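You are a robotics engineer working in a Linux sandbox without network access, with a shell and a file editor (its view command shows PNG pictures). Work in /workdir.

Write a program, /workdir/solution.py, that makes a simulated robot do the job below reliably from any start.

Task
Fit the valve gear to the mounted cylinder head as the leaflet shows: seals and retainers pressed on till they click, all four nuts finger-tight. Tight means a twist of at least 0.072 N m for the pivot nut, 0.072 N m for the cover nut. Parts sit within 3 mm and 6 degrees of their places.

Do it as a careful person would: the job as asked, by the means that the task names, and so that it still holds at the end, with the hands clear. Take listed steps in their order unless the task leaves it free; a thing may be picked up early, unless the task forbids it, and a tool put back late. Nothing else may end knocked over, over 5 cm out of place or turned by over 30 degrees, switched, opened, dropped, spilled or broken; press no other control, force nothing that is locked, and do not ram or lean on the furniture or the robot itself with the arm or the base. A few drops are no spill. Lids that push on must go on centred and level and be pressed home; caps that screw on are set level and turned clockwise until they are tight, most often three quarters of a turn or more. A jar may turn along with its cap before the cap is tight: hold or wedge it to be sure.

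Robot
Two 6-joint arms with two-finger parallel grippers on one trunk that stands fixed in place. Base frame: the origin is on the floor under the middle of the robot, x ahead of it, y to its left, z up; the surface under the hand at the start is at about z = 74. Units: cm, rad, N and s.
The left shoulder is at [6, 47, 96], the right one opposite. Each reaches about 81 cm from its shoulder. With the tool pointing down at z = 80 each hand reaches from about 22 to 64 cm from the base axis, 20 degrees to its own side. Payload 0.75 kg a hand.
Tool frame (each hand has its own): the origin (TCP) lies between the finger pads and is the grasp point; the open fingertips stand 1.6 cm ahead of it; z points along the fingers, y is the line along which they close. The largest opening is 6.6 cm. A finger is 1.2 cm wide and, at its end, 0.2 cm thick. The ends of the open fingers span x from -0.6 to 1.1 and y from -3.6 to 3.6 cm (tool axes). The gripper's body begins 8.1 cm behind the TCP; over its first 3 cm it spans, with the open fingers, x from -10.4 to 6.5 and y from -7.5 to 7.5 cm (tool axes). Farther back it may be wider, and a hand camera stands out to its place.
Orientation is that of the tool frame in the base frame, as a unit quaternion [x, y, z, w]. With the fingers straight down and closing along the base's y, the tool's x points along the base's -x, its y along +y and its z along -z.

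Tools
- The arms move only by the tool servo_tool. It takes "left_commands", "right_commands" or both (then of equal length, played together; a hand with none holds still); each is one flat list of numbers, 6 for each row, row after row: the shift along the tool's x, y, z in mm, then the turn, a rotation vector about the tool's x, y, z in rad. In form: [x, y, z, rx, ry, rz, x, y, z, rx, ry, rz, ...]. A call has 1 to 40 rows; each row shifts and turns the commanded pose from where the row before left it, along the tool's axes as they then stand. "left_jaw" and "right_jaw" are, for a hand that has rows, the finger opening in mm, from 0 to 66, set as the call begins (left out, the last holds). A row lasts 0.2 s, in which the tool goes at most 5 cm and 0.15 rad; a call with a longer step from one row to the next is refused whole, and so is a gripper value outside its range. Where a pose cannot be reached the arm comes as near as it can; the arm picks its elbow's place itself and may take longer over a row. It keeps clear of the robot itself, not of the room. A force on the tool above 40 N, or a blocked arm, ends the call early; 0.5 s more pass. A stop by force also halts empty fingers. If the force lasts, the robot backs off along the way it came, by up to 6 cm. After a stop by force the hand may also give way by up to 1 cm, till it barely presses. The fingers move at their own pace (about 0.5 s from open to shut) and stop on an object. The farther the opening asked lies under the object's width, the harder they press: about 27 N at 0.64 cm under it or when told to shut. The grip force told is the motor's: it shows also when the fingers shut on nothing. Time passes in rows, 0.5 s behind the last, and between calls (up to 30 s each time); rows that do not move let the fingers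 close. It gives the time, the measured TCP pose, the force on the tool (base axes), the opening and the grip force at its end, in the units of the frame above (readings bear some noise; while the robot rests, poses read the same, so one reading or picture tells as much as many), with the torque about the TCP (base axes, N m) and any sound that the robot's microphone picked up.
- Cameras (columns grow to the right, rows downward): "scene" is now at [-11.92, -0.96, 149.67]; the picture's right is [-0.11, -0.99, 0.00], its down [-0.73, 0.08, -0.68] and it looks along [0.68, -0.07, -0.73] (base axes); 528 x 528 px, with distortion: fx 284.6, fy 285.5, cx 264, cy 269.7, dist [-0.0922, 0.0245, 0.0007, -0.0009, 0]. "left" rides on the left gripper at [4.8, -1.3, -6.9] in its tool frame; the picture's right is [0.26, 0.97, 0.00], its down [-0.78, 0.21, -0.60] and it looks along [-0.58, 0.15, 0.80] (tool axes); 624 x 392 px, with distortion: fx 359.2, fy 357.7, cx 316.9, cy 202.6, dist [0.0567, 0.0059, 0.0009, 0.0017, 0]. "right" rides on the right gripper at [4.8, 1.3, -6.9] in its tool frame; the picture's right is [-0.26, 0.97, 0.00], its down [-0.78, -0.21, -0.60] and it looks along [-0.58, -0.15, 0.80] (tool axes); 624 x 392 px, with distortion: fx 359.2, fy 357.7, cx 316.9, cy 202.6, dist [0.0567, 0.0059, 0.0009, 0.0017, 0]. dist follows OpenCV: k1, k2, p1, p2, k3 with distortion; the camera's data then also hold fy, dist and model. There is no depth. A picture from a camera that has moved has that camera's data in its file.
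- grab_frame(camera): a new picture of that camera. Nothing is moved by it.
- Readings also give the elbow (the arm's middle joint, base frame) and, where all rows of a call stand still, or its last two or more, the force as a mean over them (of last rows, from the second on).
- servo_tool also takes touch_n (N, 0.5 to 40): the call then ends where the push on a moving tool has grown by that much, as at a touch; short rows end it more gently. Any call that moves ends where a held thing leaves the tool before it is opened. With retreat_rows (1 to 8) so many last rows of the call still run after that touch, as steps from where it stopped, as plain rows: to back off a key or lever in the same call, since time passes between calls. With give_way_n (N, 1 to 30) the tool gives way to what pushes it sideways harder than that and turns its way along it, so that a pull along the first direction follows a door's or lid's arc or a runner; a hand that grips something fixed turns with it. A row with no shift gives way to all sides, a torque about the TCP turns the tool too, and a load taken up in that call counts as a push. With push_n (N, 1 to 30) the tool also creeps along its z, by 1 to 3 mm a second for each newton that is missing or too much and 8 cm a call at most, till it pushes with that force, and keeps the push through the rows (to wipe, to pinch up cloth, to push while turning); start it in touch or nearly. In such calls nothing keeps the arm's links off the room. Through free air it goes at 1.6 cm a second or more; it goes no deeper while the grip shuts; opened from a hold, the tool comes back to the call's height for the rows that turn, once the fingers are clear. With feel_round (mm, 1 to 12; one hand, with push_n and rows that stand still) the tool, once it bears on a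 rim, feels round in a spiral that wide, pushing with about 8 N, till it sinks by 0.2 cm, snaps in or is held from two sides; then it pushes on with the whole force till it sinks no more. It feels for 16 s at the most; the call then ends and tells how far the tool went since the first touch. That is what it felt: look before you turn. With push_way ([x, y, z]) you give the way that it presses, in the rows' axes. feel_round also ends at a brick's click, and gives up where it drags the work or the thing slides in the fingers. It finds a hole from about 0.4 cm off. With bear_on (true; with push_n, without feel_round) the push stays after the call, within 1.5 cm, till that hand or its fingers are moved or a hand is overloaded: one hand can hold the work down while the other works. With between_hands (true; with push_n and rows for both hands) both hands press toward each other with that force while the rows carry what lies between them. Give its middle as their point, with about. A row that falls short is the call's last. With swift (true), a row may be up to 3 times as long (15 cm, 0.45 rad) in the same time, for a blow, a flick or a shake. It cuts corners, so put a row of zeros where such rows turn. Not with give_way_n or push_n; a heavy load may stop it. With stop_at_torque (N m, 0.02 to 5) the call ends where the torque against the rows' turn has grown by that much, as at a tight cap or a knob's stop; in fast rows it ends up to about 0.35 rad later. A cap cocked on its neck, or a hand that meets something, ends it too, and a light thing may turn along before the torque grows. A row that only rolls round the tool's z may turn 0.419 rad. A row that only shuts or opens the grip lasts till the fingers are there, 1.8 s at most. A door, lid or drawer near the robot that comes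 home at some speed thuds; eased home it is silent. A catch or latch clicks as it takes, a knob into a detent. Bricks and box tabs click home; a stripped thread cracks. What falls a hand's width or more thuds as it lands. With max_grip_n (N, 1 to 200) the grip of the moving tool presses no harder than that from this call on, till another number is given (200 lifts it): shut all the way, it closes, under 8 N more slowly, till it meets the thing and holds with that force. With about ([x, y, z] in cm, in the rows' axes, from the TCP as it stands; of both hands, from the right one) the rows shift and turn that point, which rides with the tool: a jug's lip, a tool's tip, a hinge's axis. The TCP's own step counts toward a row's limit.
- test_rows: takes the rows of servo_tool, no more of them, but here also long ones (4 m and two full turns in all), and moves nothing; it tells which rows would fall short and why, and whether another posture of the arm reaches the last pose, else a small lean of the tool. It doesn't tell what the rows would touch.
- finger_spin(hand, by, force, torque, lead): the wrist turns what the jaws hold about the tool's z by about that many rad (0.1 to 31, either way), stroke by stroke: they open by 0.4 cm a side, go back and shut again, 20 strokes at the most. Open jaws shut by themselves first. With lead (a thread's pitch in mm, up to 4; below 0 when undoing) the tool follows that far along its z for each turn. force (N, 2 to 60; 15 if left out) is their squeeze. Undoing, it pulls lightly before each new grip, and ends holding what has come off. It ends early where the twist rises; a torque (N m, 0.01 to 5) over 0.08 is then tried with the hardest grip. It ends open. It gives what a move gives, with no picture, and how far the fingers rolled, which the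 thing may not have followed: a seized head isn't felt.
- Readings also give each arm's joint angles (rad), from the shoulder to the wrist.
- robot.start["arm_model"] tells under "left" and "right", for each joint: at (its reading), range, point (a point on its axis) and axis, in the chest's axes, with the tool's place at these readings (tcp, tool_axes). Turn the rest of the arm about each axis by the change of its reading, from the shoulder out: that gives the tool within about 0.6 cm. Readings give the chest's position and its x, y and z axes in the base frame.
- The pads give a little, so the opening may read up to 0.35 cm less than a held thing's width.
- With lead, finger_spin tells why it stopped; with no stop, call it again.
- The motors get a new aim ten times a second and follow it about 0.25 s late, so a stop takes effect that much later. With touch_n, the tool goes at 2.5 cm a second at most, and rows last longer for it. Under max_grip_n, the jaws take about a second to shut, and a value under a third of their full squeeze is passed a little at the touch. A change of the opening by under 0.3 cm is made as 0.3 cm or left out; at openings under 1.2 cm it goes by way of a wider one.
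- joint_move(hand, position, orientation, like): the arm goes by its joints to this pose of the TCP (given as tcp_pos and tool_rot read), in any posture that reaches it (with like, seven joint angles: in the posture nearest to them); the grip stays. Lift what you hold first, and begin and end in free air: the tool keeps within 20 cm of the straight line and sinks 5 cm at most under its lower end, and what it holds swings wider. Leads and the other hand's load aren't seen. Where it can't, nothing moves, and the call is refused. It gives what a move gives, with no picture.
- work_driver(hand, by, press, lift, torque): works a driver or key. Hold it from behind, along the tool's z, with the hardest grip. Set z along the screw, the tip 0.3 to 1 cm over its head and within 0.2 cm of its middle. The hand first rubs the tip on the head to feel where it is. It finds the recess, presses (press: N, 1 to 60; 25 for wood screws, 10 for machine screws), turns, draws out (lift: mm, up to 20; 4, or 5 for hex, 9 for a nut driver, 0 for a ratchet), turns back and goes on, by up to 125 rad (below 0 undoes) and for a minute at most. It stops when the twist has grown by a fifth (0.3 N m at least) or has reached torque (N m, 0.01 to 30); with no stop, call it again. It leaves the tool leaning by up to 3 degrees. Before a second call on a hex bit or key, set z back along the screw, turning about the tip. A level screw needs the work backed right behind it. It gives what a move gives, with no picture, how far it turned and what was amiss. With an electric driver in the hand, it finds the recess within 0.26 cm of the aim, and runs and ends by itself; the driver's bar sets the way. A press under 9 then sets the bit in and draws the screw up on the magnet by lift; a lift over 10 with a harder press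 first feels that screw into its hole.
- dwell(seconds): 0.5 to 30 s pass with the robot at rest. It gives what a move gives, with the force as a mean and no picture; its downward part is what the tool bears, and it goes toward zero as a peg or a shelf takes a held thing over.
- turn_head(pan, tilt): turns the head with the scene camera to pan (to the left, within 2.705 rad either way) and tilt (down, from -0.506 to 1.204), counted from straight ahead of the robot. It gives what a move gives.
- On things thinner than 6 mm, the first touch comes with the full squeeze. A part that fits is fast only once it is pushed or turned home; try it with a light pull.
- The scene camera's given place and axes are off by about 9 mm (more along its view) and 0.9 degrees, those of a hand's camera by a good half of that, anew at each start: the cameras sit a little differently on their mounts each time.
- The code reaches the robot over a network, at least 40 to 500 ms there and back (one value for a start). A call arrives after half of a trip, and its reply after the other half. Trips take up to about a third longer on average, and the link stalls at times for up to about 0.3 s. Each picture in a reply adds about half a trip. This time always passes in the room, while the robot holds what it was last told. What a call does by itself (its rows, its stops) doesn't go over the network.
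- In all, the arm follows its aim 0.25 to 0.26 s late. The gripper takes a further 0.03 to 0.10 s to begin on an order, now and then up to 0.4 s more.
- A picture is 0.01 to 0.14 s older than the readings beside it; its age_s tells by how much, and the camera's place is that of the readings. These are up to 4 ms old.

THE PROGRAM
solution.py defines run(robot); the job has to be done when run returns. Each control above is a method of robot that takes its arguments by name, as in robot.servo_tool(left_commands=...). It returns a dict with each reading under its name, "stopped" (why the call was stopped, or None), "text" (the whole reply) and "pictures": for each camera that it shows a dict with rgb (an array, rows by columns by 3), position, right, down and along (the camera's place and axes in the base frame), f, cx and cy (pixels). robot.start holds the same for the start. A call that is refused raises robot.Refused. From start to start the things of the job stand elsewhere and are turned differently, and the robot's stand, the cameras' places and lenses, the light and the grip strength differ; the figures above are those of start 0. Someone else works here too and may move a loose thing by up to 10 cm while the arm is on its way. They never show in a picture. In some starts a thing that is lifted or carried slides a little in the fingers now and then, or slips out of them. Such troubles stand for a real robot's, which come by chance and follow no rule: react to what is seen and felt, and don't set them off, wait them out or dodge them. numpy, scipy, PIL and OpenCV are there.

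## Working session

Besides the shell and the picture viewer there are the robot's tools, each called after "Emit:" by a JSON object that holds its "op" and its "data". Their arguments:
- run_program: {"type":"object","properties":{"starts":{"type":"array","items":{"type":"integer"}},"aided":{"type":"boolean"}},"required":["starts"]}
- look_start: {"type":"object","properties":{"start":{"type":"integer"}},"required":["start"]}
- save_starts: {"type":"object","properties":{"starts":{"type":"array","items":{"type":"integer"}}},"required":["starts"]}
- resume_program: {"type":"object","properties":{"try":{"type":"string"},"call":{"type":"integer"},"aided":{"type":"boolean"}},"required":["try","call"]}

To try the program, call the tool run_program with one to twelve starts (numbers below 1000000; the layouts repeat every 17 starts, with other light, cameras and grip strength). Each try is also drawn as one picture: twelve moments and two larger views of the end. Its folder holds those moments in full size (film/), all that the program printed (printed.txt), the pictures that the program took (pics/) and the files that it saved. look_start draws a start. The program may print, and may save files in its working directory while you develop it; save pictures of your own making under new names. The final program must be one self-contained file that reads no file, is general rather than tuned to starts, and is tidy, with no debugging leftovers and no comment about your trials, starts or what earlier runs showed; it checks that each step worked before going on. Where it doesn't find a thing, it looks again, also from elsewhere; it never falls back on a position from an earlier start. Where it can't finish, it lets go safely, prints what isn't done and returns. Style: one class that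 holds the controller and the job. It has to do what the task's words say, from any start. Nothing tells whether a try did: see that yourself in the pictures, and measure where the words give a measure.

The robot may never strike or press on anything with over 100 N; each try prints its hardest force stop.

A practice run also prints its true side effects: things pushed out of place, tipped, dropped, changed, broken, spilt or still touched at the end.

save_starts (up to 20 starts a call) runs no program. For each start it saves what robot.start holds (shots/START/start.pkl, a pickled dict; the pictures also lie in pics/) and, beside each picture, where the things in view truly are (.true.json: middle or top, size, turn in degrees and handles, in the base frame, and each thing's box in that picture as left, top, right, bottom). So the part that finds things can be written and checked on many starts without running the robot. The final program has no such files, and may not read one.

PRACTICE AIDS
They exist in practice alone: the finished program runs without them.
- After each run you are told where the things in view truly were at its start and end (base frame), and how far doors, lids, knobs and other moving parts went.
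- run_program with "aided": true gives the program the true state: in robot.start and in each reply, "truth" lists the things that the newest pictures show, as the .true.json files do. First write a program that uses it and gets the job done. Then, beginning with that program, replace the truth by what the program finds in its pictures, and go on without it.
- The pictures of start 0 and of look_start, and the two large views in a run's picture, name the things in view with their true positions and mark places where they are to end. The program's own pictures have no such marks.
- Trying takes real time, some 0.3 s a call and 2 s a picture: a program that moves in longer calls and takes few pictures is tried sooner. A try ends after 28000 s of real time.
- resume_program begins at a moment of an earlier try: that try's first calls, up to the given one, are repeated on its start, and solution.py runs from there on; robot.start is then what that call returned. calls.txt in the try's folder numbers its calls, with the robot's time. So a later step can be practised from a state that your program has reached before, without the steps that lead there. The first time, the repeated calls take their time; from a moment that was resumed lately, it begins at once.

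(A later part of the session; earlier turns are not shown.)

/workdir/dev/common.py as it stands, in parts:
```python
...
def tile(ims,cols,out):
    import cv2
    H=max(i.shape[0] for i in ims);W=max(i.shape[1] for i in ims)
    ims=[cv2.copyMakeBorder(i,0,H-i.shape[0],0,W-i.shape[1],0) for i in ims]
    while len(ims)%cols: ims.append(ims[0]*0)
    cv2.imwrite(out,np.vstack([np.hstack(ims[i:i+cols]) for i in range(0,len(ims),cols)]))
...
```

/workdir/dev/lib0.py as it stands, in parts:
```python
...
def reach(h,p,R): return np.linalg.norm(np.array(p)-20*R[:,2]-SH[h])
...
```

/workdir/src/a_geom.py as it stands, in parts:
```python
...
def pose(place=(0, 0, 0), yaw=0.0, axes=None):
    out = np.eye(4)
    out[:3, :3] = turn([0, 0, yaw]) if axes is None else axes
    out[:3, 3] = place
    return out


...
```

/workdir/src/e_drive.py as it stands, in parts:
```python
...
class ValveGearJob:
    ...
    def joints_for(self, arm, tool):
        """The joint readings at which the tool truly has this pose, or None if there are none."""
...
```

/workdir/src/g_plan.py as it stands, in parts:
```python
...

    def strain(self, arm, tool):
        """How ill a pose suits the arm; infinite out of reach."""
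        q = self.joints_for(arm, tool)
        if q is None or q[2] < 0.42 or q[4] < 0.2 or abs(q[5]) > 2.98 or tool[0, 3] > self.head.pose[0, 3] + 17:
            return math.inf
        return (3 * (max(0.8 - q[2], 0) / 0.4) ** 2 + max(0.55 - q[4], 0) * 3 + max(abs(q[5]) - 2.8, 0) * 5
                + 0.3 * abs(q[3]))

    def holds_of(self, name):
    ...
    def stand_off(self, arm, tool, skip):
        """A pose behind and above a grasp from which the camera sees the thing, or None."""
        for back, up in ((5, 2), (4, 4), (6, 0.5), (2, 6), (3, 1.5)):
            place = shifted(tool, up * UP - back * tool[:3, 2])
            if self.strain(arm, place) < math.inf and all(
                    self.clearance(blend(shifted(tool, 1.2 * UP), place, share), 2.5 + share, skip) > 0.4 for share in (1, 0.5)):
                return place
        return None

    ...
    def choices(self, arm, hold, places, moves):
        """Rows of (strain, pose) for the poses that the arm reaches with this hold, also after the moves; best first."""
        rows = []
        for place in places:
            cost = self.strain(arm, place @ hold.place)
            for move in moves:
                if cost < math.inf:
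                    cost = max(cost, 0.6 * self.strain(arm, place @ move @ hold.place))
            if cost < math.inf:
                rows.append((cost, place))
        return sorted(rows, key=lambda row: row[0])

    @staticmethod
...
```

```bash
cd /workdir; cat src/h_act.py; cat dev/devjob.py dev/exp5.py dev/plantest.py dev/common.py
```

```text
    # ---------------------------------------------------------------- taking and leaving

    def aim_at(self, arm, point, distance, heading, tilt, over):
        """The tool's pose at which its camera has the point at this distance, just past the fingertips."""
        axes = tool_axes(heading, tilt, over)
        way = axes @ arm.mount[:3, :3] @ unit(np.array([0, 0.12, 1]))
        return pose(point - way * distance - axes @ arm.mount[:3, 3], axes=axes)

    def widest(self, tool, width, thing):
        """The widest useful opening that keeps the fingers off the neighbours."""
        spares = (2.4, 1.8, 1.3)
        return width + next((spare for spare in spares if self.clearance(tool, width + spare, thing) > 0.6), 0.9)

    def pick(self, thing, plan):
        """Closes in on a thing by sight, takes it and lifts it; tells whether it is in the hand."""
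        arm, hold = plan.arm, plan.hold

        def grasp():
            off = yaw_of(inv(thing.pose) @ plan.start)
            return thing.pose @ pose(yaw=off - wrap(off, PERIOD[thing.name] or 1e-6)) @ hold.place

        planned = grasp()
        self.travel(arm, self.stand_off(arm, planned, thing), max(hold.width + 2, 3.5))
        if not self.sight(self.look(arm), thing):
            return "missing"
        moved = step_between(planned, grasp())
        if norm(moved[:3]) > 0.8 or norm(moved[3:]) > 6 * DEG:
            return "moved"
        self.slide(arm, shifted(grasp(), 1.3 * UP), opening=self.widest(grasp(), hold.width, thing))
        if not self.sight(self.look(arm), thing):
            self.back_off(arm)
            return "missing"
        self.slide(arm, shifted(grasp(), 0.4 * UP), speed=0.6)
        self.settle(arm, grasp(), across=0.08, height=0.06, turned=0.8 * DEG)
        self.grip(arm, 0, 5, max_grip_n=SQUEEZE.get(thing.name, 200))
        self.note("gripped", thing.name, arm.opening, arm.squeeze)
        if abs(arm.opening - hold.width) > 0.4:
            self.grip(arm, hold.width + 0.9)
            self.back_off(arm)
            return "missed"
        tool, tip = self.tool(arm), pose([0, 0, 1.4])
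        slip = np.kron(np.eye(2), tool[:3, :3].T) @ step_between(tool @ tip, grasp() @ tip) * [1, 0, 1, 0, 1, 0]
        arm.holds = Record(thing=thing, hold=hold, place=nudged(tip, slip) @ inv(tip) @ inv(hold.place))
        self.things.remove(thing)
        self.slide(arm, shifted(tool, (3.4 if thing.name == "rod" else 1.8) * UP), speed=0.7, free=False)
        return "held"

    def back_off(self, arm, rise=1.5, opening=None):
        """Draws the empty hand up and back from where it worked."""
        tool, best = self.tool(arm), (-math.inf, None)
        for up, back in ((rise + 1, 3), (rise + 3, 0), (1, rise + 3), (rise + 1, 1), (0, rise + 2), (1, 1)):
            goal = shifted(tool, up * UP - back * tool[:3, 2])
            path = self.line(arm, [goal])
            if path is not None:
                room = min(self.clearance(blend(tool, goal, share), arm.opening, limit=0.6) for share in (0.2, 0.4, 0.7, 1))
                best = max(best, (room + 0.01 * (up + back), path), key=lambda row: row[0])
        self.glide(arm, best[1], 1.2, free=False, opening=opening)

    def in_hand(self, view):
        """Finds how the held thing lies between the fingers; tells whether the picture shows it."""
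        held = view.arm.holds
        tool, scale = self.tool(view.arm, view.q), held.thing.form.radius
        held.thing.pose = tool @ held.place
        carry = carried_to(held.thing.pose[:3, 3], apply(tool, [0, 0, 1.4]))
        fits = []
        for wide in (1, 4):
            spread = np.r_[np.array([0.1 * wide, 0.03, 0.1 * wide]), np.array([0.5, 1.5 * wide, 0.5]) * DEG * min(scale, 2)]
            fits.append(self.search(view, held.thing, carry @ spread_along(tool, spread) @ carry.T))
            if fits[0].score > 0.6 and fits[0].surprise < 3:
                break
        found = fits[-1] if fits[-1].score > fits[0].score + 0.08 else fits[0]
        if found.score < 0.35:
            return None
        held.place = inv(tool) @ found.pose
        return found

    def sight_head(self, view):
        """The head's pose as this view shows it, past the thing in the hand."""
        held = view.arm.holds
        if held:
            view.held = [view.held[0], (held.thing.form, inv(view.arm.mount) @ held.place)]
        found = self.sight(view, self.head, 0.3)
        view.held = view.held[:1]
        return found.pose if found else self.head.pose

    def let_go(self, arm, place, spare=0.7):
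        """Opens the fingers round a thing that now has about this pose."""
        held, arm.holds = arm.holds, None
        self.grip(arm, held.hold.width + spare)
        thing = self.new_thing(held.thing.name, place, 0.4)
        self.things.append(thing)
        return thing

    def set_down(self, arm, place):
        """Stands the held thing on the table."""
        def goal(rise):
            return shifted(place, rise * UP) @ inv(arm.holds.place)

        self.travel(arm, goal(2.0))
        self.in_hand(self.look(arm))
        self.slide(arm, goal(0.4), speed=0.6)
        self.slide(arm, goal(-0.1), speed=0.2, free=False)
        self.let_go(arm, place, 0.9)
        self.back_off(arm)

    # ------------------------------------------------------------------------- fitting

    @staticmethod
    def goal(arm, z, aside=(0, 0), yaw=0.0):
        """The tool's pose at which the held part stands over its seat at this height."""
        held = arm.holds
        return held.head @ shifted(held.seated, [*aside, z - held.seated[2, 3]]) @ pose(yaw=yaw) @ inv(held.place)

    def height(self, arm):
        return (inv(arm.holds.head) @ self.tool(arm) @ arm.holds.place)[2, 3]

    def take_aim(self, arm):
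        view = self.look(arm)
        if not self.in_hand(view):
            raise Trouble("the part is not in the hand")
        arm.holds.head = self.sight_head(view)

    def pass_gate(self, arm, gate, depth, tight):
        """Eases the held part past a stud's tip, a step or a hole's rim; tells whether it went."""
        for attempt in range(10):
            aside = level(attempt * 2.4)[:2] * 0.06 * math.sqrt(max(attempt - 1, 0))
            self.slide(arm, self.goal(arm, gate + 0.35, aside), speed=0.5, free=not tight)
            self.settle(arm, self.goal(arm, gate + 0.2, aside), across=0.05, height=0.15, point=arm.holds.place[:3, 3], tries=4)
            self.state(arm, "over %.2f" % gate)
            if attempt or tight:
                self.wiggle(arm, self.goal(arm, gate - 0.25, aside), 0.09, 4)
            else:
                self.slide(arm, self.goal(arm, gate - 0.15, aside), speed=0.15, free=False)
            self.state(arm, "at")
            self.slide(arm, self.goal(arm, gate - depth, aside), speed=0.15, free=False)
            self.take_aim(arm)
            self.state(arm, "past")
            self.true(arm.holds.thing.name)
            if self.height(arm) < gate - 0.6 * depth:
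                return True
            self.slide(arm, self.goal(arm, gate + 0.6), speed=0.5, free=False)
            self.take_aim(arm)
        return False

    def bring_over(self, arm, spot, end):
        """Carries the held part to just above what leads it to its seat."""
        held = arm.holds
        held.head, held.seated = self.head.pose, inv(self.head.pose) @ end
        self.travel(arm, self.goal(arm, spot.entry + 1.3))
        self.take_aim(arm)
        self.slide(arm, self.goal(arm, spot.entry + 0.7), speed=0.6)
        self.take_aim(arm)

    def put_on(self, arm, spot, end):
        """Leads the held part down to its seat, or as near to it as the fingers can go, and lets go."""
        held = arm.holds
        self.bring_over(arm, spot, end)
        lowest = min(self.depth_for(held.hold, end, spot, None)[0], spot.gates[-1] - 0.55)
        for gate in spot.gates:
            if not self.pass_gate(arm, gate, 0.55, gate != spot.entry):
                raise Trouble(f"the {spot.name} does not go on")
        while self.height(arm) > lowest + 0.25:
            was = self.height(arm)
            self.slide(arm, self.goal(arm, max(was - 1.0, lowest)), speed=0.25, free=False)
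            self.state(arm, "down")
            if was - self.height(arm) < 0.4 * min(was - lowest, 1.0):
                break
        self.look(arm)
        self.true(spot.name)
        head = held.head
        thing = self.let_go(arm, self.head.pose @ held.seated)
        thing.seat = spot
        if spot.name in PRESSED:
            self.look(arm)
            self.true(spot.name)
            self.press_home(arm, spot, head)
        self.back_off(arm, 3)
        return thing

    def press_home(self, arm, spot, head):
        """Presses a part down with both fingertips, harder and harder, till it clicks."""
        (height, opening), axes = PRESSED[spot.name], self.tool(arm)[:3, :3]
        corner = np.array([np.clip(-4 * axes[2, 0], -0.5, 0.5), 0, 1.6])
        top = pose(apply(head @ spot.place, height * UP) - axes @ corner, axes=axes)
        self.sounds.clear()
        self.slide(arm, shifted(top, (spot.entry + 0.5 - spot.place[2, 3]) * UP), speed=0.6, free=False)
        self.grip(arm, opening, 5)
        self.slide(arm, shifted(top, 0.6 * UP), speed=0.3, free=False)
        self.settle(arm, shifted(top, 0.4 * UP), across=0.07, height=0.2, point=corner, tries=3)
        self.slide(arm, top, speed=0.2, free=False)
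        for force in (5, 10, 15, 20, 25, 30):
            done = self.glide(arm, [self.joints_for(arm, top)], push=-force * UP)
            self.note("    press", force, (apply(self.tool(arm), corner) - apply(top, corner)) * 10, arm.force, arm.opening)
            if self.sounds or not done:
                break
        self.slide(arm, shifted(top, 0.5 * UP), speed=0.3, free=False)
        return "snap" in self.sounds or "click" in self.sounds

    # ---------------------------------------------------------------------------- nuts

    def start_nut(self, arm, spot, end):
        """Sets the held nut on its stud and turns it till the thread holds it against a light pull."""
        held = arm.holds
        self.bring_over(arm, spot, end)
        for attempt in range(8):
            aside = level(attempt * 2.4)[:2] * 0.06 * math.sqrt(max(attempt - 1, 0))
            self.slide(arm, self.goal(arm, spot.entry + 0.35, aside), speed=0.5)
            self.settle(arm, self.goal(arm, spot.entry + 0.2, aside), across=0.04, height=0.15, point=held.place[:3, 3])
            self.state(arm, "over")
            self.wiggle(arm, self.goal(arm, spot.leave - 0.2, aside), 0.07 if attempt else 0.03, 3)
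            self.state(arm, "on")
            self.look(arm); self.true(spot.name)
            self.slide(arm, *(self.goal(arm, spot.leave - 0.25, aside, -angle * DEG) for angle in range(10, 61, 10)),
                       speed=2.5, free=False)
            self.state(arm, "turned")
            was = self.height(arm)
            self.slide(arm, self.goal(arm, was + 0.7, aside, -60 * DEG), speed=0.2, free=False)
            self.state(arm, "pulled")
            self.look(arm); self.true(spot.name)
            if self.height(arm) < was + 0.35:
                self.slide(arm, self.goal(arm, spot.leave, aside, -60 * DEG), speed=0.3, free=False)
                place = self.head.pose @ shifted(held.seated, (spot.leave - spot.place[2, 3]) * UP) @ pose(yaw=-60 * DEG)
                thing = self.let_go(arm, place, 0.9)
                thing.seat = spot
                self.back_off(arm, 1.0)
                return thing
            self.slide(arm, *(self.goal(arm, spot.entry + 0.8, yaw=-angle * DEG) for angle in range(60, -1, -10)), speed=3)
            self.take_aim(arm)
        raise Trouble(f"the {spot.name} does not take the thread")

    def tighten(self, nut):
        """Turns a started nut stroke by stroke till it no longer follows a firm grip."""
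        spot, (*_, offset, width, _) = nut.seat, grips_of(nut.name)[0]
        self.things.remove(nut)
        plan = self.plan_strokes(spot, width)
        self.things.append(nut)
        arm, sixth = plan.arm, 60 * DEG
        self.note("STROKES", arm.name, np.degrees([plan.tilt, plan.first, plan.last]), plan.over)
        head, z, phase = self.head.pose, spot.leave, yaw_of(nut.pose) + offset

        def at(heading, rise=0.0):
            return hand_pose(apply(head, [*spot.place[:2, 3], z + 0.6 + rise]), heading, plan.tilt, plan.over)

        def swing_to(start, heading, **options):
            headings = np.linspace(start, heading, int(abs(heading - start) / (8 * DEG)) + 2)[1:]
            return self.slide(arm, *map(at, headings), speed=4, **options)

        first = plan.first - (plan.first - phase + 5 * DEG) % sixth + 5 * DEG
        self.travel(arm, at(first, 1.6), width + 1.1)
        head = self.sight_head(self.look(arm))
        self.slide(arm, at(first), speed=0.5)
        for stroke in range(70):
            self.settle(arm, at(first), across=0.12, height=0.15, turned=2 * DEG, tries=3)
            self.grip(arm, 0, 5, max_grip_n=16)
            widths = [arm.opening]
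            ran = swing_to(first, first - 25 * DEG, free=False)
            widths.append(arm.opening)
            if ran and widths[1] < width + 0.03:
                ran = swing_to(first - 25 * DEG, plan.last, free=False)
                widths.append(arm.opening)
            if not ran or max(widths) > width + 0.03 or stroke % 6 == 0:
                self.note("   stroke", stroke, np.array(widths), z, arm.force)
            if not ran or max(widths) > width + 0.03:
                break
            z = max(z - 0.125 * (first - plan.last) / (2 * math.pi), spot.place[2, 3])
            swing_to(plan.last, plan.first, opening=width + 1.0, pause=2)
            first = plan.first
        self.grip(arm, width + 1.0)
        nut.pose = self.head.pose @ spot.place
        self.back_off(arm, 2)
import sys,time,os; sys.path.insert(0,'/workdir/dev')
from common import *
load(globals(),['a_geom.py','b_view.py','c_parts.py','d_arm.py'])
exec(compile(''.join(open('/workdir/src/'+f).read() for f in sorted(os.listdir('/workdir/src')) if f[0]>='e' and f.endswith('.py')),'job','exec'))
NAME={'stem seal':'seal','valve spring':'spring','spring retainer':'retainer','guide plate':'plate','push rod':'rod','rocker arm':'rocker','pivot nut':'pivot nut','cork gasket':'gasket','rocker cover':'cover','cover nut':'cover nut'}
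def from_truth(t):
    n=NAME[t['name']]; yaw=(t['yaw']+90)*DEG; c=np.array(t['centre']); z=t['foot_top_z'][0]
    if n=='plate': c=c-level(yaw)*1.11
    if n=='gasket': z=c[2]-.1
    if n in('pivot nut','cover nut'): yaw=t['yaw']*DEG
    return n,pose([c[0],c[1],z],yaw)
class Loader(pickle.Unpickler):
    def find_class(s,m,n): return Record if n in('SimpleNamespace','Record') else super().find_class(m,n)
import types; sys.modules['rec']=types.ModuleType('rec'); sys.modules['rec'].Record=Record; Record.__module__='rec'
class Dev(ValveGearJob):
    npic=0; ncall=0; truth=()
    def note(s,*a): print('%.0f #%d'%(s.reply['clock'],s.ncall),*[np.round(x,2) if isinstance(x,(float,np.ndarray)) else x for x in a],flush=True)
    def call(s,control,**kw):
        s.ncall+=1; r=super().call(control,**kw)
        extra=[l for l in r['text'].split('\n') if not l.startswith(('left_','right_','chest','head pan','clock','right joints','left joints','stops so far'))]
        if extra: s.note('  !!',control,extra)
        return r
    def state(s,arm,tag):
        h=arm.holds; d=step_between(h.seated,inv(h.head)@s.tool(arm)@h.place); s.note('   ',tag,'mm',(d[:2]*10).round(1),'z',s.height(arm),'deg',np.degrees(d[3:]).round(1),'F',arm.force.round(0),'w',arm.opening)
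    def look(s,arm):
        s.ncall+=1; r=s.robot.grab_frame(camera=arm.name); s.truth=r.get('truth') or s.truth
        keep=s.robot; s.robot=Record(grab_frame=lambda camera:r); v=super().look(arm); s.robot=keep
        s.npic+=1; v.id=s.npic; v.marks=[]; v.label=''; s.dump(v)
        pickle.dump(dict(picture=r['pictures'][arm.name],hand=arm.name,q=v.q,opening=v.opening,pose=v.pose,mount=arm.mount,truth=r.get('truth'),holds=arm.holds and (arm.holds.thing.name,arm.holds.place),things=[(t.name,t.pose) for t in s.things]),open('v%03d.pkl'%v.id,'wb'))
        return v
    def dump(s,v): cv2.imwrite('v%03d.jpg'%v.id,draw(v,v.marks,2,label='%d %s'%(v.id,v.label),gamma=.8),[1,90])
    def search(s,view,thing,cover,*a,**k):
        f=super().search(view,thing,cover,*a,**k); d=step_between(thing.pose,f.pose)
        if hasattr(view,'id'):
            view.marks.append(outline(view,thing.form,f.pose,s.blockers(view,thing)).pixels); view.label+=' %s %.2f'%(thing.name,f.score); s.dump(view)
            s.note('  v%d'%view.id,thing.name,'score %.2f len %d sur %.1f'%(f.score,f.length,f.surprise),'mm',(d[:3]*10).round(1),'deg',np.degrees(d[3:]).round(1))
        return f
    def true(s,*names):
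        for t in s.truth:
            if t['name'] in NAME and NAME[t['name']] in names and norm(np.array(t['centre'][:2])-s.head.pose[:2,3])<9: s.note('  TRUE',t['name'],np.array(t['centre'])-s.head0,t['yaw'],t['tilt'],np.array(t['foot_top_z'])-74)
    def aided_setup(s):
        T={str(t['centre']):t for t in s.robot.start['truth'] if t['name'] in NAME}
        for arm in s.arms: s.sync(arm,arm.q)
        rods=[t['centre'] for t in T.values() if t['name']=='push rod']; c=np.mean(rods,0); c[2]=74
        if len(rods)==1: c[1]=round((c[1]-22-2)/5)*5+24
        s.head0=c+[9.5,-22,0]; s.head=s.new_thing('head',pose(s.head0),1.0); s.things=[s.head,s.new_thing('stand',pose(c),.5)]
        for arm in s.arms:
            s.park(arm)
        for arm in s.arms:
            views=[]; rad=bearing(s.head0-arm.links.shoulder)
            for dist,dh,tilt,over in((34,0,10,0),(26,-.5,38,1),(22,.6,35,1),(24,.5,15,0)):
                for extra in range(0,40,4):
                    goal=s.aim_at(arm,s.head0+9*UP,dist+extra*(1-over)*.5,rad+dh*arm.side,(tilt+extra)*DEG,over)
                    if s.strain(arm,goal)<3: break
                else: continue
                s.travel(arm,goal,6.6 if len(views)!=1 else 4.5); v=s.look(arm); views.append(v)
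                T.update({str(t['centre']):t for t in s.truth if t['name'] in NAME})
            s.find_mount(arm,views)
            for v in views: s.sight(v,s.head)
            s.note(arm.name,'mount',arm.mount[:3,3],'err',np.degrees(arm.error[:9]),arm.error[9:15],'head',s.head.pose[:3,3]-s.head0,np.degrees(yaw_of(s.head.pose)))
        s.things+=[s.new_thing(*from_truth(t),.7) for t in T.values()]
        for t in s.things[1:]: t.pose=t.rest=s.head.pose@inv(pose(s.head0))@t.pose
        s.note([t.name for t in s.things])
    def choose(s,spot):
        c=[t for t in s.things if t.name==spot.name and t.seat is None]
        return max(c,key=lambda t:t.pose[1,3]*np.sign(spot.place[1,3]))
    def show_plan(s,p,thing):
        hd=lambda P:round(np.degrees(bearing((P@p.hold.place)[:3,0]*(1 if p.hold.over else -1))))
        s.note('PLAN',thing.name,thing.pose[:2,3],'%s t%d %s c%.1f at%s h%d>%d'%(p.arm.name,round(p.hold.tilt/DEG),'AB'[p.hold.over],p.cost,apply(p.hold.place,[0,0,1.6])[:2].round(1),hd(p.start),hd(p.end)),'' if p.final else 'STAGE %s'%p.end[:2,3])
    def save(s,tag):
        d={k:v for k,v in vars(s).items() if k not in('robot','reply','forms','clouds') and not callable(v)}
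        pickle.dump(d,open('ck_%s.pkl'%tag,'wb')); s.note('CHECKPOINT',tag,'call',s.ncall)
    @classmethod
    def resume(c,robot,path):
        s=c.__new__(c); s.robot=robot; s.forms=part_forms(); s.clouds={n:cloud_of(f) for n,f in s.forms.items()}
        vars(s).update(Loader(open(glob.glob(path)[0],'rb')).load()); s.reply=robot.start
        for t in s.things+[a.holds.thing for a in s.arms if a.holds]: t.form=s.forms[t.name]
        for t in s.things:
            if t.seat is not None: t.seat=next(x for st in assembly() for x in st if x.name==t.name and x.place[1,3]*t.seat.place[1,3]>=0)
        return s
exec(open('/workdir/dev/devjob.py').read())
import traceback
def run(robot):
    if RESUME: J=Dev.resume(robot,RESUME)
    else: J=Dev(robot); J.aided_setup()
    for n,spot in enumerate([x for st in assembly() for x in st]):
        if n not in STEPS: continue
        if any(t.seat is not None and t.name==spot.name and t.seat.place[1,3]==spot.place[1,3] for t in J.things): continue
        J.save('%02d'%n)
        if not [t for t in J.things if t.name==spot.name and t.seat is None]: J.note('NO PART',spot.name); continue
        for i in range(6):
            thing=J.choose(spot)
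            plan=J.plan_carry(thing,spot)
            if plan is None: J.note('NO PLAN',spot.name); r=None; break
            J.show_plan(plan,thing); arm=plan.arm
            r=J.pick(thing,plan)
            if r=='held':
                if plan.final: break
                J.set_down(arm,plan.end)
            else: J.note(r)
        if r!='held': continue
        try:
            if 'nut' in spot.name:
                nut=J.start_nut(arm,spot,plan.end)
                if TIGHTEN: J.tighten(nut)
            else: J.put_on(arm,spot,plan.end)
        except Trouble:
            J.note('TROUBLE',traceback.format_exc()[-300:]); return
        J.look(arm); J.note('RESULT',spot.name); J.true(spot.name)
    J.save('end')
import sys,time,re; sys.path.insert(0,'/workdir/dev')
from common import *
load(globals(),['a_geom.py','b_view.py','c_parts.py','d_arm.py'])
exec(''.join(open('/workdir/src/'+f).read() for f in['e_drive.py','f_see.py','g_plan.py']))
NAME={'stem seal':'seal','valve spring':'spring','spring retainer':'retainer','guide plate':'plate','push rod':'rod','rocker arm':'rocker','pivot nut':'pivot nut','cork gasket':'gasket','rocker cover':'cover','cover nut':'cover nut'}
def from_truth(t):
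    n=NAME[t['name']]; yaw=(t['yaw']+90)*DEG; c=np.array(t['centre']); z=t['foot_top_z'][0]
    if n=='plate': c=c-level(yaw)*1.11
    if n=='gasket': z=c[2]-.1
    if n in('pivot nut','cover nut'): yaw=t['yaw']*DEG+(0 if n=='cover nut' else 0)
    return n,pose([c[0],c[1],z],yaw)
def truth_of(k):
    seen=[]
    for f in glob.glob(f'/workdir/shots/{k}/pics/*.true.json'):
        d=json.load(open(f)); d=d if isinstance(d,list) else d.get('things',d)
        for t in d:
            if t['name'] in NAME and not any(s['centre']==t['centre'] for s in seen): seen.append(t)
    return seen
def setup(k):
    J=ValveGearJob(Record(start=pickle.load(open(f'/workdir/shots/{k}/start.pkl','rb'))))
    T=[from_truth(t) for t in truth_of(k)]; rods=[p[:3,3] for n,p in T if n=='rod']; c=np.mean(rods,0); c[2]=74
    if len(rods)==1: c[1]=round((c[1]-22-2)/5)*5+24
    J.head=J.new_thing('head',pose(c+[9.5,-22,0])); J.things=[J.head,J.new_thing('stand',pose(c))]+[J.new_thing(n,p) for n,p in T]
    return J
if __name__=='__main__':
  for k in map(int,sys.argv[1:]):
    J=setup(k); print('== layout',k,J.head.pose[:2,3])
    for step in assembly():
        for spot in step:
            c=[t for t in J.things if t.name==spot.name and t.seat is None]
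            if not c: t=J.new_thing(spot.name,J.head.pose@spot.place); t.seat=spot; J.things.append(t); continue
            thing=max(c,key=lambda t:t.pose[1,3]*np.sign(spot.place[1,3])); out=''; t0=time.time()
            for leg in range(3):
                p=J.plan_carry(thing,spot)
                if p is None: out+=' NONE at %s'%thing.pose[:2,3]; break
                hd=lambda P:round(np.degrees(bearing((P@p.hold.place)[:3,0]*(1 if p.hold.over else -1))))
                out+=' [%s t%d %s c%.1f at%s h%d>%d'%(p.arm.name[0],round(p.hold.tilt/DEG),'AB'[p.hold.over],p.cost,apply(p.hold.place,[0,0,1.6])[:2].round(1),hd(p.start),hd(p.end))
                if p.final: out+=' drop %.1f]'%(J.depth_for(p.hold,p.end,spot,thing)[0]-spot.place[2,3]); break
                out+=' STAGE]'; thing.pose=p.end
            thing.pose=J.head.pose@spot.place; thing.seat=spot
            print('  %-9s %4.1fs'%(spot.name,time.time()-t0),out)
import sys,glob,pickle,json
import numpy as np
np.set_printoptions(precision=2,suppress=True,linewidth=200)
def load(g,files):
    for f in files: exec(compile(open('/workdir/src/'+f).read(),'/workdir/src/'+f,'exec'),g)
def shots_of(run): return pickle.load(open(glob.glob(f'/workdir/runs/{run}*')[0]+'/log.pkl','rb'))
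def tile(ims,cols,out):
    import cv2
    H=max(i.shape[0] for i in ims);W=max(i.shape[1] for i in ims)
    ims=[cv2.copyMakeBorder(i,0,H-i.shape[0],0,W-i.shape[1],0) for i in ims]
    while len(ims)%cols: ims.append(ims[0]*0)
    cv2.imwrite(out,np.vstack([np.hstack(ims[i:i+cols]) for i in range(0,len(ims),cols)]))
def draw(view,pix,sc=2,box=None,label='',gamma=1):
    import cv2
    if box is None: box=(0,0,*view.size)
    x0,y0,x1,y1=[int(v) for v in box]; x0=max(x0,0);y0=max(y0,0)
    im=((view.rgb[y0:y1,x0:x1,::-1]/255)**gamma*255).astype(np.uint8); im=cv2.resize(im,None,fx=sc,fy=sc,interpolation=cv2.INTER_CUBIC)
    cols=[(0,0,255),(0,200,0),(255,0,0),(255,0,255),(0,200,255)]
    for k,P in enumerate(pix):
        for u,v in P:
            a,b=int(round((u-x0+.5)*sc-.5)),int(round((v-y0+.5)*sc-.5))
            if 0<=a<im.shape[1]-1 and 0<=b<im.shape[0]-1: im[b:b+(2 if sc>2.5 else 1),a:a+(2 if sc>2.5 else 1)]=cols[k%5]
    cv2.putText(im,label,(4,14),0,.45,(0,255,255),1)
    return im
```

```bash
cd /workdir; python - <<'E'
import re
p='src/g_plan.py'; s=open(p).read()
s=s.replace('''    def strain(self, arm, tool):
        """How ill a pose suits the arm; infinite out of reach."""
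        q = self.joints_for(arm, tool)
        if q is None or q[2] < 0.42 or q[4] < 0.2 or abs(q[5]) > 2.98 or tool[0, 3] > self.head.pose[0, 3] + 17:
            return math.inf
        return (3 * (max(0.8 - q[2], 0) / 0.4) ** 2 + max(0.55 - q[4], 0) * 3 + max(abs(q[5]) - 2.8, 0) * 5
                + 0.3 * abs(q[3]))
''','''    def strain(self, arm, *tools):
        """How ill a pose, and those that follow it in one motion, suit the arm; infinite out of reach."""
        worst, last = 0.0, None
        for tool in tools:
            q = self.joints_for(arm, tool)
            if (q is None or q[2] < 0.42 or q[4] < 0.2 or abs(q[5]) > 2.98 or tool[0, 3] > self.head.pose[0, 3] + 17
                    or (last is not None and np.abs(q - last).max() > 1.6)):
                return math.inf
            cost = (3 * (max(0.8 - q[2], 0) / 0.4) ** 2 + max(0.55 - q[4], 0) * 3 + max(abs(q[5]) - 2.8, 0) * 5
                    + 0.3 * abs(q[3]))
            worst, last = max(worst, cost if last is None else 0.6 * cost), q
        return worst
''')
s=s.replace('''        rows = []
        for place in places:
            cost = self.strain(arm, place @ hold.place)
            for move in moves:
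                if cost < math.inf:
                    cost = max(cost, 0.6 * self.strain(arm, place @ move @ hold.place))
            if cost < math.inf:
                rows.append((cost, place))
        return sorted(rows, key=lambda row: row[0])
''','''        tools = np.array([move @ hold.place for move in (np.eye(4), *moves)])
        rows = [(self.strain(arm, *(place @ tools)), place) for place in places]
        return sorted([row for row in rows if row[0] < math.inf], key=lambda row: row[0])
''')
s=s.replace('''            if self.strain(arm, place) < math.inf and all(''','''            if self.strain(arm, tool, place) < math.inf and all(''')
open(p,'w').write(s)
p='dev/devjob.py'; s=open(p).read()
s=s.replace('''for x in a],flush=True)''','''for x in a],flush=True,file=open('log.txt','a'))''')
open(p,'w').write(s)
E
(cat dev/exp5.py; echo "RESUME='/workdir/runs/014_start0/ck_11.pkl'; STEPS=range(20); TIGHTEN=True") > solution.py; grep CHECKPOINT runs/014_start0/printed.txt | tail -2; ls runs/014_start0 | head -5
```

```text
688 #391 CHECKPOINT 10 call 391
725 #414 CHECKPOINT 11 call 414
calls.txt
ck_00.pkl
ck_01.pkl
ck_02.pkl
ck_03.pkl
```

Emit:
{"op": "resume_program", "data": {"try": "014_start0", "call": 414, "aided": true}}

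```text
start 0: the program ran to its end; ended at 1726 s after 416 calls; force stops 0; side effects: none; picture: runs/015_start0/film.png
truly, at the start (base frame, cm): valve spring middle [29.8, 29.0, 75.5], turned 35.0 degrees; push rod middle [35.5, 21.0, 79.8], turned -90.0 degrees; rocker arm middle [25.1, -30.4, 74.5], turned 128.0 degrees; valve spring middle [39.3, -17.7, 75.5], turned -2.0 degrees; push rod middle [35.5, 17.0, 79.8], turned -90.0 degrees; rocker arm middle [32.1, -10.5, 74.5], turned -69.0 degrees; guide plate middle [32.9, -32.7, 74.8], turned 180.0 degrees; cork gasket middle [47.6, -27.0, 74.6], turned -92.0 degrees; rocker cover middle [45.6, 18.8, 77.5], turned 89.0 degrees; stem seal middle [36.9, 26.8, 74.4], turned 13.0 degrees; spring retainer middle [30.5, 2.7, 74.4], turned -173.0 degrees; spring retainer middle [24.7, -36.7, 74.4], turned -62.0 degrees; pivot nut middle [51.7, 8.1, 74.6], turned 44.0 degrees; pivot nut middle [30.3, 20.6, 74.6], turned -176.0 degrees; cover nut middle [55.9, -16.1, 74.5], turned -88.0 degrees; cover nut middle [40.4, 7.4, 74.5], turned 50.0 degrees
truly, at the end (base frame, cm): cork gasket middle [45.1, -2.9, 83.5], turned -90.0 degrees; rocker cover middle [45.1, -3.0, 87.4], turned -90.0 degrees; cover nut middle [45.1, -8.7, 90.1], turned -84.0 degrees; cover nut middle [45.1, 2.7, 89.7], turned 1.0 degrees; valve gear leaflet middle [71.3, 3.8, 87.3], turned -93.0 degrees; steel plate middle [32.5, 50.0, 74.9], turned -90.0 degrees; bronze bush middle [33.5, 40.0, 74.6], turned -90.0 degrees; thrust washer middle [40.5, 40.0, 74.9], turned -90.0 degrees; steel plate middle [32.5, 63.5, 74.9], turned -90.0 degrees; clutch hub middle [48.5, 48.8, 76.1], turned -90.0 degrees; clutch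 basket middle [48.5, 63.5, 75.7], turned -90.0 degrees
```

```bash
cd /workdir; cut -c1-190 runs/015_start0/log.txt
```

```text
726 #414 CHECKPOINT 11 call 414
726 #414 PLAN pivot nut [29.28 20.61] left t15 A c1.2 at[0. 0.] h34>-20 
736 #417   v99 pivot nut score 0.91 len 62 sur 0.4 mm [ 4.1  1.7 -0.4] deg [ 0.  -0.1 -0.3]
739 #419   v100 pivot nut score 0.88 len 85 sur 1.9 mm [-1.1  1.  -0. ] deg [ 0.3 -0.2  0.5]
746 #424 gripped pivot nut 1.33 27.3
752 #427   v101 pivot nut score 0.85 len 65 sur 1.3 mm [-0.2  0.2  0.9] deg [-0.2 -1.  -0. ]
752 #427   v101 head score 0.77 len 380 sur 1.0 mm [ 0.4  0.5 -0.2] deg [0.3 0.2 0.2]
754 #429   v102 pivot nut score 0.85 len 65 sur 0.4 mm [-0.2 -0.   0.1] deg [-0.   0.2 -0. ]
754 #429   v102 head score 0.78 len 377 sur 1.0 mm [ 0.6 -0.2  0.2] deg [0.1 0.1 0. ]
759 #433     over mm [-0.1 -0.4] z 14.12 deg [ 0.2  0.1 -0. ] F [ 0. -1. -3.] w 1.33
766 #434     on mm [1.4 0.7] z 13.99 deg [-0.2 -0.   0.2] F [  6. -12.   1.] w 1.33
766 #435   TRUE pivot nut [ 0.6  2.3 14.7] 130.0 1 [14.1 15.3]
771 #436     turned mm [-0.2 -1.1] z 13.67 deg [ -0.1  -0.3 -59.8] F [-7.  8.  0.] w 1.33
773 #437     pulled mm [-0.4 -1. ] z 13.69 deg [  0.1   0.3 -60.1] F [-8.  6. -6.] w 1.33
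773 #438   TRUE pivot nut [ 0.5  2.2 14.4] 70.0 0 [13.8 15. ]
778 #441 STROKES right [ 20.   110.19  -9.81] 0
787 #444   v105 head score 0.82 len 145 sur 0.9 mm [0.2 0.3 0.1] deg [-0.   0.3  0.2]
801 #451    stroke 0 [1.33 1.33 1.33] 13.8 [-11.4 -16.5  -0.5]
884 #481    stroke 6 [1.33 1.33 1.33] 13.55 [ -7.8 -11.9  -1.4]
960 #505    stroke 12 [1.33 1.33 1.33] 13.3 [ -8.9 -14.6  -0.1]
1024 #526    stroke 17 [1.33 1.33 1.52] 13.1 [ -9.1 -13.1   0.3]
1027 #529 RESULT pivot nut
1027 #529   TRUE pivot nut [ 0.5  2.2 13.7] 113.0 0 [13.1 14.3]
1027 #529 CHECKPOINT 12 call 529
1027 #529 PLAN pivot nut [50.75  8.24] left t10 B c3.8 at[0. 0.] h-106>105 STAGE [26.27  6.  ]
1042 #532   v107 pivot nut score 0.86 len 55 sur 0.5 mm [ 1.   1.  -1.9] deg [ 1.2 -0.1 -0.6]
1044 #534   v108 pivot nut score 0.85 len 76 sur 0.6 mm [-0.1  0.1 -1.4] deg [0.3 0.2 0.4]
1053 #541 gripped pivot nut 1.33 26.8
1062 #544   v109 pivot nut score 0.76 len 65 sur 0.8 mm [ 0.3 -0.3 -0.3] deg [-0.3 -0.3  0. ]
1070 #548 PLAN pivot nut [26.27  6.  ] right t5 A c0.7 at[0. 0.] h105>90 
1080 #551   v110 pivot nut score 0.89 len 58 sur 0.6 mm [-1.6  2.7 -1. ] deg [0.8 0.4 0.5]
1083 #553   v111 pivot nut score 0.89 len 81 sur 1.6 mm [ 0.5 -0.6 -1.1] deg [ 0.1  0.4 -0.4]
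1089 #557 gripped pivot nut 1.33 27.0
1095 #560   v112 pivot nut score 0.79 len 62 sur 1.5 mm [ 0.1  1.4 -0.4] deg [ 0.2  0.1 -0. ]
1095 #560   v112 head score 0.81 len 282 sur 0.6 mm [-0.  -0.   0.4] deg [-0.2  0.2 -0.1]
1097 #562   v113 pivot nut score 0.79 len 61 sur 0.7 mm [ 0.   0.3 -0.5] deg [-0.1  0.1 -0. ]
1097 #562   v113 head score 0.84 len 327 sur 0.9 mm [ 0.4  0.2 -0.1] deg [-0.2  0.1 -0.1]
1100 #564     over mm [0.2 0.1] z 14.15 deg [-0.  -0.   0.2] F [1. 1. 2.] w 1.33
1107 #565     on mm [0.2 0. ] z 13.68 deg [0.1 0.1 0.1] F [ 5.  4. 15.] w 1.33
1107 #566   TRUE pivot nut [ 0.5 -2.2 14.4] -120.0 0 [13.8 15. ]
1107 #566   TRUE pivot nut [ 0.5  2.2 13.7] 113.0 0 [13.1 14.3]
1111 #567     turned mm [ 0.2 -0.4] z 13.66 deg [ -0.4  -0.2 -59.9] F [-10. -13.   0.] w 1.33
1113 #568     pulled mm [-0.7 -0.9] z 14.04 deg [ -0.7   0.2 -60. ] F [ -2.  -3. -17.] w 1.29
1113 #569   TRUE pivot nut [ 0.5 -2.2 14.4] -179.0 0 [13.8 15. ]
1113 #569   TRUE pivot nut [ 0.5  2.2 13.7] 113.0 0 [13.1 14.3]
1115 #570   !! servo_tool ['stopped in row 3 (right hand): the held thing left the tool; the commanded pose is now the measured one']
1115 #571   v116 pivot nut score 0.63 len 15 sur 2.0 mm [1.4 1.1 0.8] deg [ 0.3 -0.4 -0. ]
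1115 #571   v116 head score 0.79 len 352 sur 1.0 mm [ 0.4 -0.3  0.2] deg [-0.2  0.1  0.1]
1135 #579     over mm [ 0.3 -0.5] z 14.26 deg [-0.   0.1 -0.1] F [ -9. -11.  -0.] w 0.0
1141 #580     on mm [ 0.6 -0.3] z 14.26 deg [ 0.5 -0.4 -0. ] F [-2. -5. 10.] w 0.0
1141 #581   TRUE pivot nut [ 0.5 -2.2 14.4] -179.0 0 [13.8 15. ]
1141 #581   TRUE pivot nut [ 0.5  2.2 13.7] 113.0 0 [13.1 14.3]
1146 #582     turned mm [ 1.6 -2.1] z 14.28 deg [  0.3  -0.2 -59.9] F [ -8. -12.   6.] w 0.0
1148 #583     pulled mm [-1.8 -1. ] z 14.57 deg [ -0.3   0.  -60.2] F [-7. -9. -2.] w 0.0
1148 #584   TRUE pivot nut [ 0.5 -2.2 14.4] 147.0 0 [13.8 15. ]
1148 #584   TRUE pivot nut [ 0.5  2.2 13.7] 113.0 0 [13.1 14.3]
1154 #587 STROKES right [  5.   122.36   2.36] 0
1159 #590   v119 head score 0.79 len 377 sur 0.6 mm [0.1 0.1 0.1] deg [-0.2  0.1  0. ]
1169 #596    stroke 0 [1.52 1.52] 13.8 [ 4.5  5.5 -0.9]
1173 #599 RESULT pivot nut
1173 #599   TRUE pivot nut [ 0.5 -2.2 14.4] 135.0 0 [13.8 15. ]
1173 #599   TRUE pivot nut [ 0.5  2.2 13.7] 113.0 0 [13.1 14.3]
1173 #599 CHECKPOINT 13 call 599
1173 #599 PLAN gasket [ 46.86 -26.89] right t5 B c0.8 at[-4.7  0. ] h88>90 
1183 #601   v121 gasket score 0.88 len 204 sur 0.7 mm [-0.9  0.7  1.1] deg [ 4.5 -0.5 -0.7]
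1185 #603   v122 gasket score 0.89 len 134 sur 1.5 mm [ 0.3 -0.2 -1.7] deg [-0.8 -0.4 -0. ]
1193 #607 gripped gasket 0.62 5.1
1198 #610   v123 gasket score 0.88 len 54 sur 0.5 mm [-0.  -0.1 -0.1] deg [-0.1  0.4  0.1]
1198 #610   v123 head score 0.00 len 0 sur 0.0 mm [0. 0. 0.] deg [0. 0. 0.]
1200 #612   v124 gasket score 0.87 len 55 sur 0.9 mm [-0.1 -0.3 -0.9] deg [-0.7  0.3  0.2]
1200 #612   v124 head score 0.00 len 0 sur 0.0 mm [0. 0. 0.] deg [0. 0. 0.]
1205 #616     over 16.00 mm [ 0.4 -0.3] z 16.16 deg [-0.1 -0.2 -0. ] F [-8. -9. -1.] w 0.62
1207 #617     at mm [-0.2 -1.7] z 15.55 deg [-0.2  0.2  0. ] F [-5. -5. -0.] w 0.62
1208 #619   v125 gasket score 0.86 len 54 sur 0.8 mm [-0.   0.8 -0.1] deg [-0.7  0.3  0.4]
1208 #619   v125 head score 0.00 len 0 sur 0.0 mm [0. 0. 0.] deg [0. 0. 0.]
1208 #619     past mm [ 0.3 -0.2] z 15.28 deg [-0.9  0.5  0.4] F [-4. -6. -0.] w 0.62
1208 #619   TRUE cork gasket [ 0.1  0.  16. ] -90.0 6 [15.4 16.6]
1211 #620     down mm [-0.3  0.9] z 14.59 deg [ 0.3  0.2 -0.2] F [ 8.  9. -0.] w 0.62
1213 #621     down mm [-0.   0.1] z 13.53 deg [-0.   0.1 -0.1] F [2. 2. 3.] w 0.59
1216 #622     down mm [0.1 0.2] z 12.36 deg [ 0.   0.2 -0.1] F [1. 2. 2.] w 0.59
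1218 #623     down mm [ 0.7 -0.1] z 11.21 deg [-0.4  0.1 -0. ] F [1. 2. 3.] w 0.59
1220 #624     down mm [0.4 0.1] z 10.09 deg [-0.4  0.3 -0.1] F [1. 2. 3.] w 0.59
1222 #625     down mm [-0.3  0.2] z 9.75 deg [ 0.3  0.  -0.2] F [ 7. 10. -1.] w 0.59
1222 #626   TRUE cork gasket [ 0.1  0.  10.6] -90.0 7 [ 9.7 11.4]
1226 #629 RESULT gasket
1226 #629   TRUE cork gasket [0.1 0.1 9.5] -90.0 0 [9.4 9.6]
1226 #629 CHECKPOINT 14 call 629
1226 #629 PLAN cover [44.59 18.9 ] left t35 B c1.8 at[0. 0.] h179>0 
1234 #632   v128 cover score 0.64 len 325 sur 1.0 mm [ 3.9 -1.1 -1.3] deg [-0.2 -0.3 -0.2]
1237 #634   v129 cover score 0.61 len 311 sur 1.6 mm [-0.5  1.  -0.8] deg [-0.3 -0.2  0.1]
1242 #637 gripped cover 2.15 26.7
1252 #640   v130 cover score 0.58 len 313 sur 1.1 mm [ 0.8  0.  -0.8] deg [ 0.2 -0.5 -0. ]
1252 #640   v130 cover score 0.58 len 313 sur 0.8 mm [ 0.8  0.  -0.8] deg [ 0.2 -0.5 -0. ]
1252 #640   v130 head score 0.00 len 0 sur 0.0 mm [0. 0. 0.] deg [0. 0. 0.]
1254 #642   v131 cover score 0.57 len 313 sur 0.2 mm [ 0.  -0.1 -0.1] deg [0. 0. 0.]
1254 #642   v131 cover score 0.57 len 311 sur 0.2 mm [-0.  -0.1 -0.1] deg [-0.  0.  0.]
1254 #642   v131 head score 0.00 len 0 sur 0.0 mm [0. 0. 0.] deg [0. 0. 0.]
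1260 #647     over 16.00 mm [-0.6 -0.4] z 16.28 deg [ 0.1 -0.2  0. ] F [ 5. -8. -2.] w 2.15
1262 #648     at mm [0.3 0.9] z 15.66 deg [ 0.2  0.1 -0.2] F [  6. -14.   0.] w 2.15
1263 #650   v132 cover score 0.56 len 311 sur 0.1 mm [-0. -0.  0.] deg [-0.1  0.1  0. ]
1263 #650   v132 cover score 0.56 len 311 sur 0.1 mm [-0. -0.  0.] deg [-0.1  0.1  0. ]
1263 #650   v132 head score 0.00 len 0 sur 0.0 mm [0. 0. 0.] deg [0. 0. 0.]
1263 #650     past mm [-0.2  0.8] z 14.82 deg [0.1 0.3 0.1] F [-3.  8. -5.] w 2.15
1263 #650   TRUE rocker cover [ 0.1  0.1 18.6] -90.0 1 [15.1 22.2]
1266 #651     down mm [-0.5  0.4] z 14.03 deg [-0.2  0.  -0.2] F [ 4. -8. -1.] w 2.15
1268 #652     down mm [-0.7  0.2] z 12.86 deg [ 0.1 -0.1 -0. ] F [ 1. -0.  0.] w 2.15
1270 #653     down mm [-0.2  1.1] z 11.44 deg [0.4 0.4 0. ] F [ 2. -4.  1.] w 2.15
1272 #654     down mm [-0.6  0.7] z 10.37 deg [ 0.4  0.2 -0.2] F [ 4. -7. -2.] w 2.15
1274 #655     down mm [0.4 0.8] z 9.65 deg [0.3 0.  0.2] F [-2.  2.  1.] w 2.15
1274 #656   TRUE rocker cover [ 0.1  0.  13.5] -90.0 0 [ 9.9 17. ]
1278 #659 RESULT cover
1278 #659   TRUE rocker cover [ 0.1  0.  13.4] -90.0 2 [ 9.7 17.1]
1278 #659 CHECKPOINT 15 call 659
1278 #659 PLAN cover nut [39.45  7.47] left t20 B c1.2 at[0. 0.] h-100>20 
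1290 #661   v135 cover nut score 0.73 len 121 sur 0.7 mm [2.5 0.2 1.4] deg [-0.1  2.1  0.6]
1292 #663   v136 cover nut score 0.77 len 147 sur 0.9 mm [0.4 0.4 0.4] deg [ 0.5 -0.2 -1.3]
1298 #666 gripped cover nut 1.21 27.5
1310 #669   v137 cover nut score 0.76 len 117 sur 1.0 mm [0.2 0.  0.6] deg [-0.1 -0.7  0.1]
1310 #669   v137 head score 0.80 len 148 sur 1.5 mm [-0.4  1.   0.7] deg [ 0.4 -0.2 -0.1]
1312 #671   v138 cover nut score 0.79 len 117 sur 0.5 mm [ 0.  -0.   0.1] deg [-0.2 -0.1  0.1]
1312 #671   v138 head score 0.80 len 142 sur 1.2 mm [-0.5  0.4  0. ] deg [ 0.4 -0.2 -0.1]
1314 #672     over mm [-0.3  0.2] z 16.28 deg [0.2 0.  0.2] F [-6.  9. -0.] w 1.21
1321 #673     on mm [1.3 0.6] z 16.01 deg [-0.2 -0.3  0.3] F [  7. -11.   1.] w 1.25
1321 #674   TRUE cover nut [ 0.1  5.8 16.6] 169.0 1 [16.  17.1]
1325 #675     turned mm [1.7 0.2] z 15.82 deg [  0.4   0.2 -59.9] F [ 2. -3.  2.] w 1.21
1327 #676     pulled mm [1.  0.4] z 15.86 deg [  0.3   0.4 -60. ] F [  5.  -4. -16.] w 1.21
1327 #677   TRUE cover nut [ 0.1  5.7 16.3] 110.0 0 [15.8 16.8]
1333 #680 STROKES left [  10.    10.9 -109.1] 0
1340 #682   v141 head score 0.78 len 74 sur 0.8 mm [0.4 0.1 0.1] deg [0.3 0.  0.1]
1350 #687    stroke 0 [1.25 1.25 1.25] 15.8 [-8.5  6.9 -0.2]
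1430 #714    stroke 6 [1.25 1.25 1.25] 15.57 [-8.9  8.4 -0.2]
1512 #741    stroke 12 [1.25 1.25 1.25] 15.32 [-10.5   9.7  -0.3]
1520 #744   !! servo_tool ['stopped in row 2 (left hand): the held thing left the tool; the commanded pose is now the measured one']
1583 #764    stroke 17 [1.25 1.25 1.36] 15.11 [-8.6  7.8  0.5]
1586 #767 RESULT cover nut
1586 #767   TRUE cover nut [ 0.1  5.7 15.7] 1.0 0 [15.2 16.2]
1586 #767 CHECKPOINT 16 call 767
1586 #767 PLAN cover nut [ 55.09 -15.94] right t0 A c0.7 at[0. 0.] h-118>100 
1598 #771   v143 cover nut score 0.85 len 101 sur 0.4 mm [-0.8 -0.6 -0.8] deg [-1.  -0.4  1.4]
1600 #773   v144 cover nut score 0.82 len 131 sur 0.7 mm [-0.2 -0.1 -1.2] deg [-0.4  0.5 -1.3]
1611 #781 gripped cover nut 1.25 27.1
1621 #784   v145 cover nut score 0.72 len 103 sur 1.3 mm [ 0.1  0.2 -0.5] deg [ 1.7  0.2 -0. ]
1621 #784   v145 head score 0.79 len 189 sur 1.9 mm [0.9 0.5 1.1] deg [-0.1 -0.1 -0.1]
1624 #786   v146 cover nut score 0.76 len 105 sur 0.8 mm [-0.  -0.1 -0.1] deg [-1.1 -0.2 -0.1]
1624 #786   v146 head score 0.76 len 220 sur 0.3 mm [-0.  -0.1  0. ] deg [-0.1 -0.  -0. ]
1629 #790     over mm [-0.1  0.4] z 16.23 deg [-0.1 -0.2  0.1] F [-8. -8. -1.] w 1.21
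1636 #791     on mm [0.3 0.2] z 15.74 deg [ 0.  0. -0.] F [ 1.  2. 11.] w 1.21
1636 #792   TRUE cover nut [ 0.1 -5.7 16.3] 130.0 0 [15.8 16.8]
1636 #792   TRUE cover nut [ 0.1  5.7 15.7] 1.0 0 [15.2 16.2]
1640 #793     turned mm [0.5 0.3] z 15.75 deg [  0.2  -0.3 -59.9] F [ 9. 11.  1.] w 1.21
1642 #794     pulled mm [0.1 0.1] z 15.78 deg [ -0.4   0.3 -60.1] F [ -8.  -8. -18.] w 1.21
1642 #795   TRUE cover nut [ 0.1 -5.7 16.3] 70.0 0 [15.8 16.8]
1642 #795   TRUE cover nut [ 0.1  5.7 15.7] 1.0 0 [15.2 16.2]
1648 #798 STROKES right [  0.  165.2  45.2] 0
1653 #800   v149 head score 0.80 len 174 sur 1.1 mm [ 0.4 -0.2  0.7] deg [-0.3 -0.4 -0.1]
1663 #804    stroke 0 [1.25 1.25 1.25] 15.8 [14.2 15.9 -4. ]
1722 #827    stroke 4 [1.25 1.25 1.36] 15.64 [ 7.4  9.3 -0.4]
1726 #830 RESULT cover nut
1726 #830   TRUE cover nut [ 0.1 -5.7 16.1] -84.0 0 [15.6 16.7]
1726 #830   TRUE cover nut [ 0.1  5.7 15.7] 1.0 0 [15.2 16.2]
1726 #830 CHECKPOINT end call 830
```

```bash
cd /workdir; cat dev/mont.py; cd runs/015_start0; python - <<'E'
import sys; sys.path.insert(0,'/workdir/dev')
from common import *
import cv2
tile([cv2.resize(cv2.imread('v%03d.jpg'%k),None,fx=.6,fy=.6,interpolation=cv2.INTER_AREA) for k in (122,123,129,130)],2,'/tmp/m.png')
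E
```

```text
import sys,cv2,numpy as np,os
# usage: mont.py out cols scale rot files...
out,cols,sc,rot=sys.argv[1],int(sys.argv[2]),float(sys.argv[3]),int(sys.argv[4])
ims=[]
for f in sys.argv[5:]:
    im=cv2.imread(f)
    if rot: im=im[::-1,::-1].copy()
    im=cv2.resize(im,None,fx=sc,fy=sc,interpolation=cv2.INTER_CUBIC if sc>1 else cv2.INTER_AREA)
    cv2.putText(im,os.path.basename(f)[:-4],(5,15),0,.5,(0,255,255),1); ims.append(im)
H=max(i.shape[0] for i in ims);W=max(i.shape[1] for i in ims)
ims=[cv2.copyMakeBorder(i,0,H-i.shape[0],0,W-i.shape[1],0) for i in ims]
while len(ims)%cols: ims.append(ims[0]*0)
cv2.imwrite(out,np.vstack([np.hstack(ims[i:i+cols]) for i in range(0,len(ims),cols)]))
```

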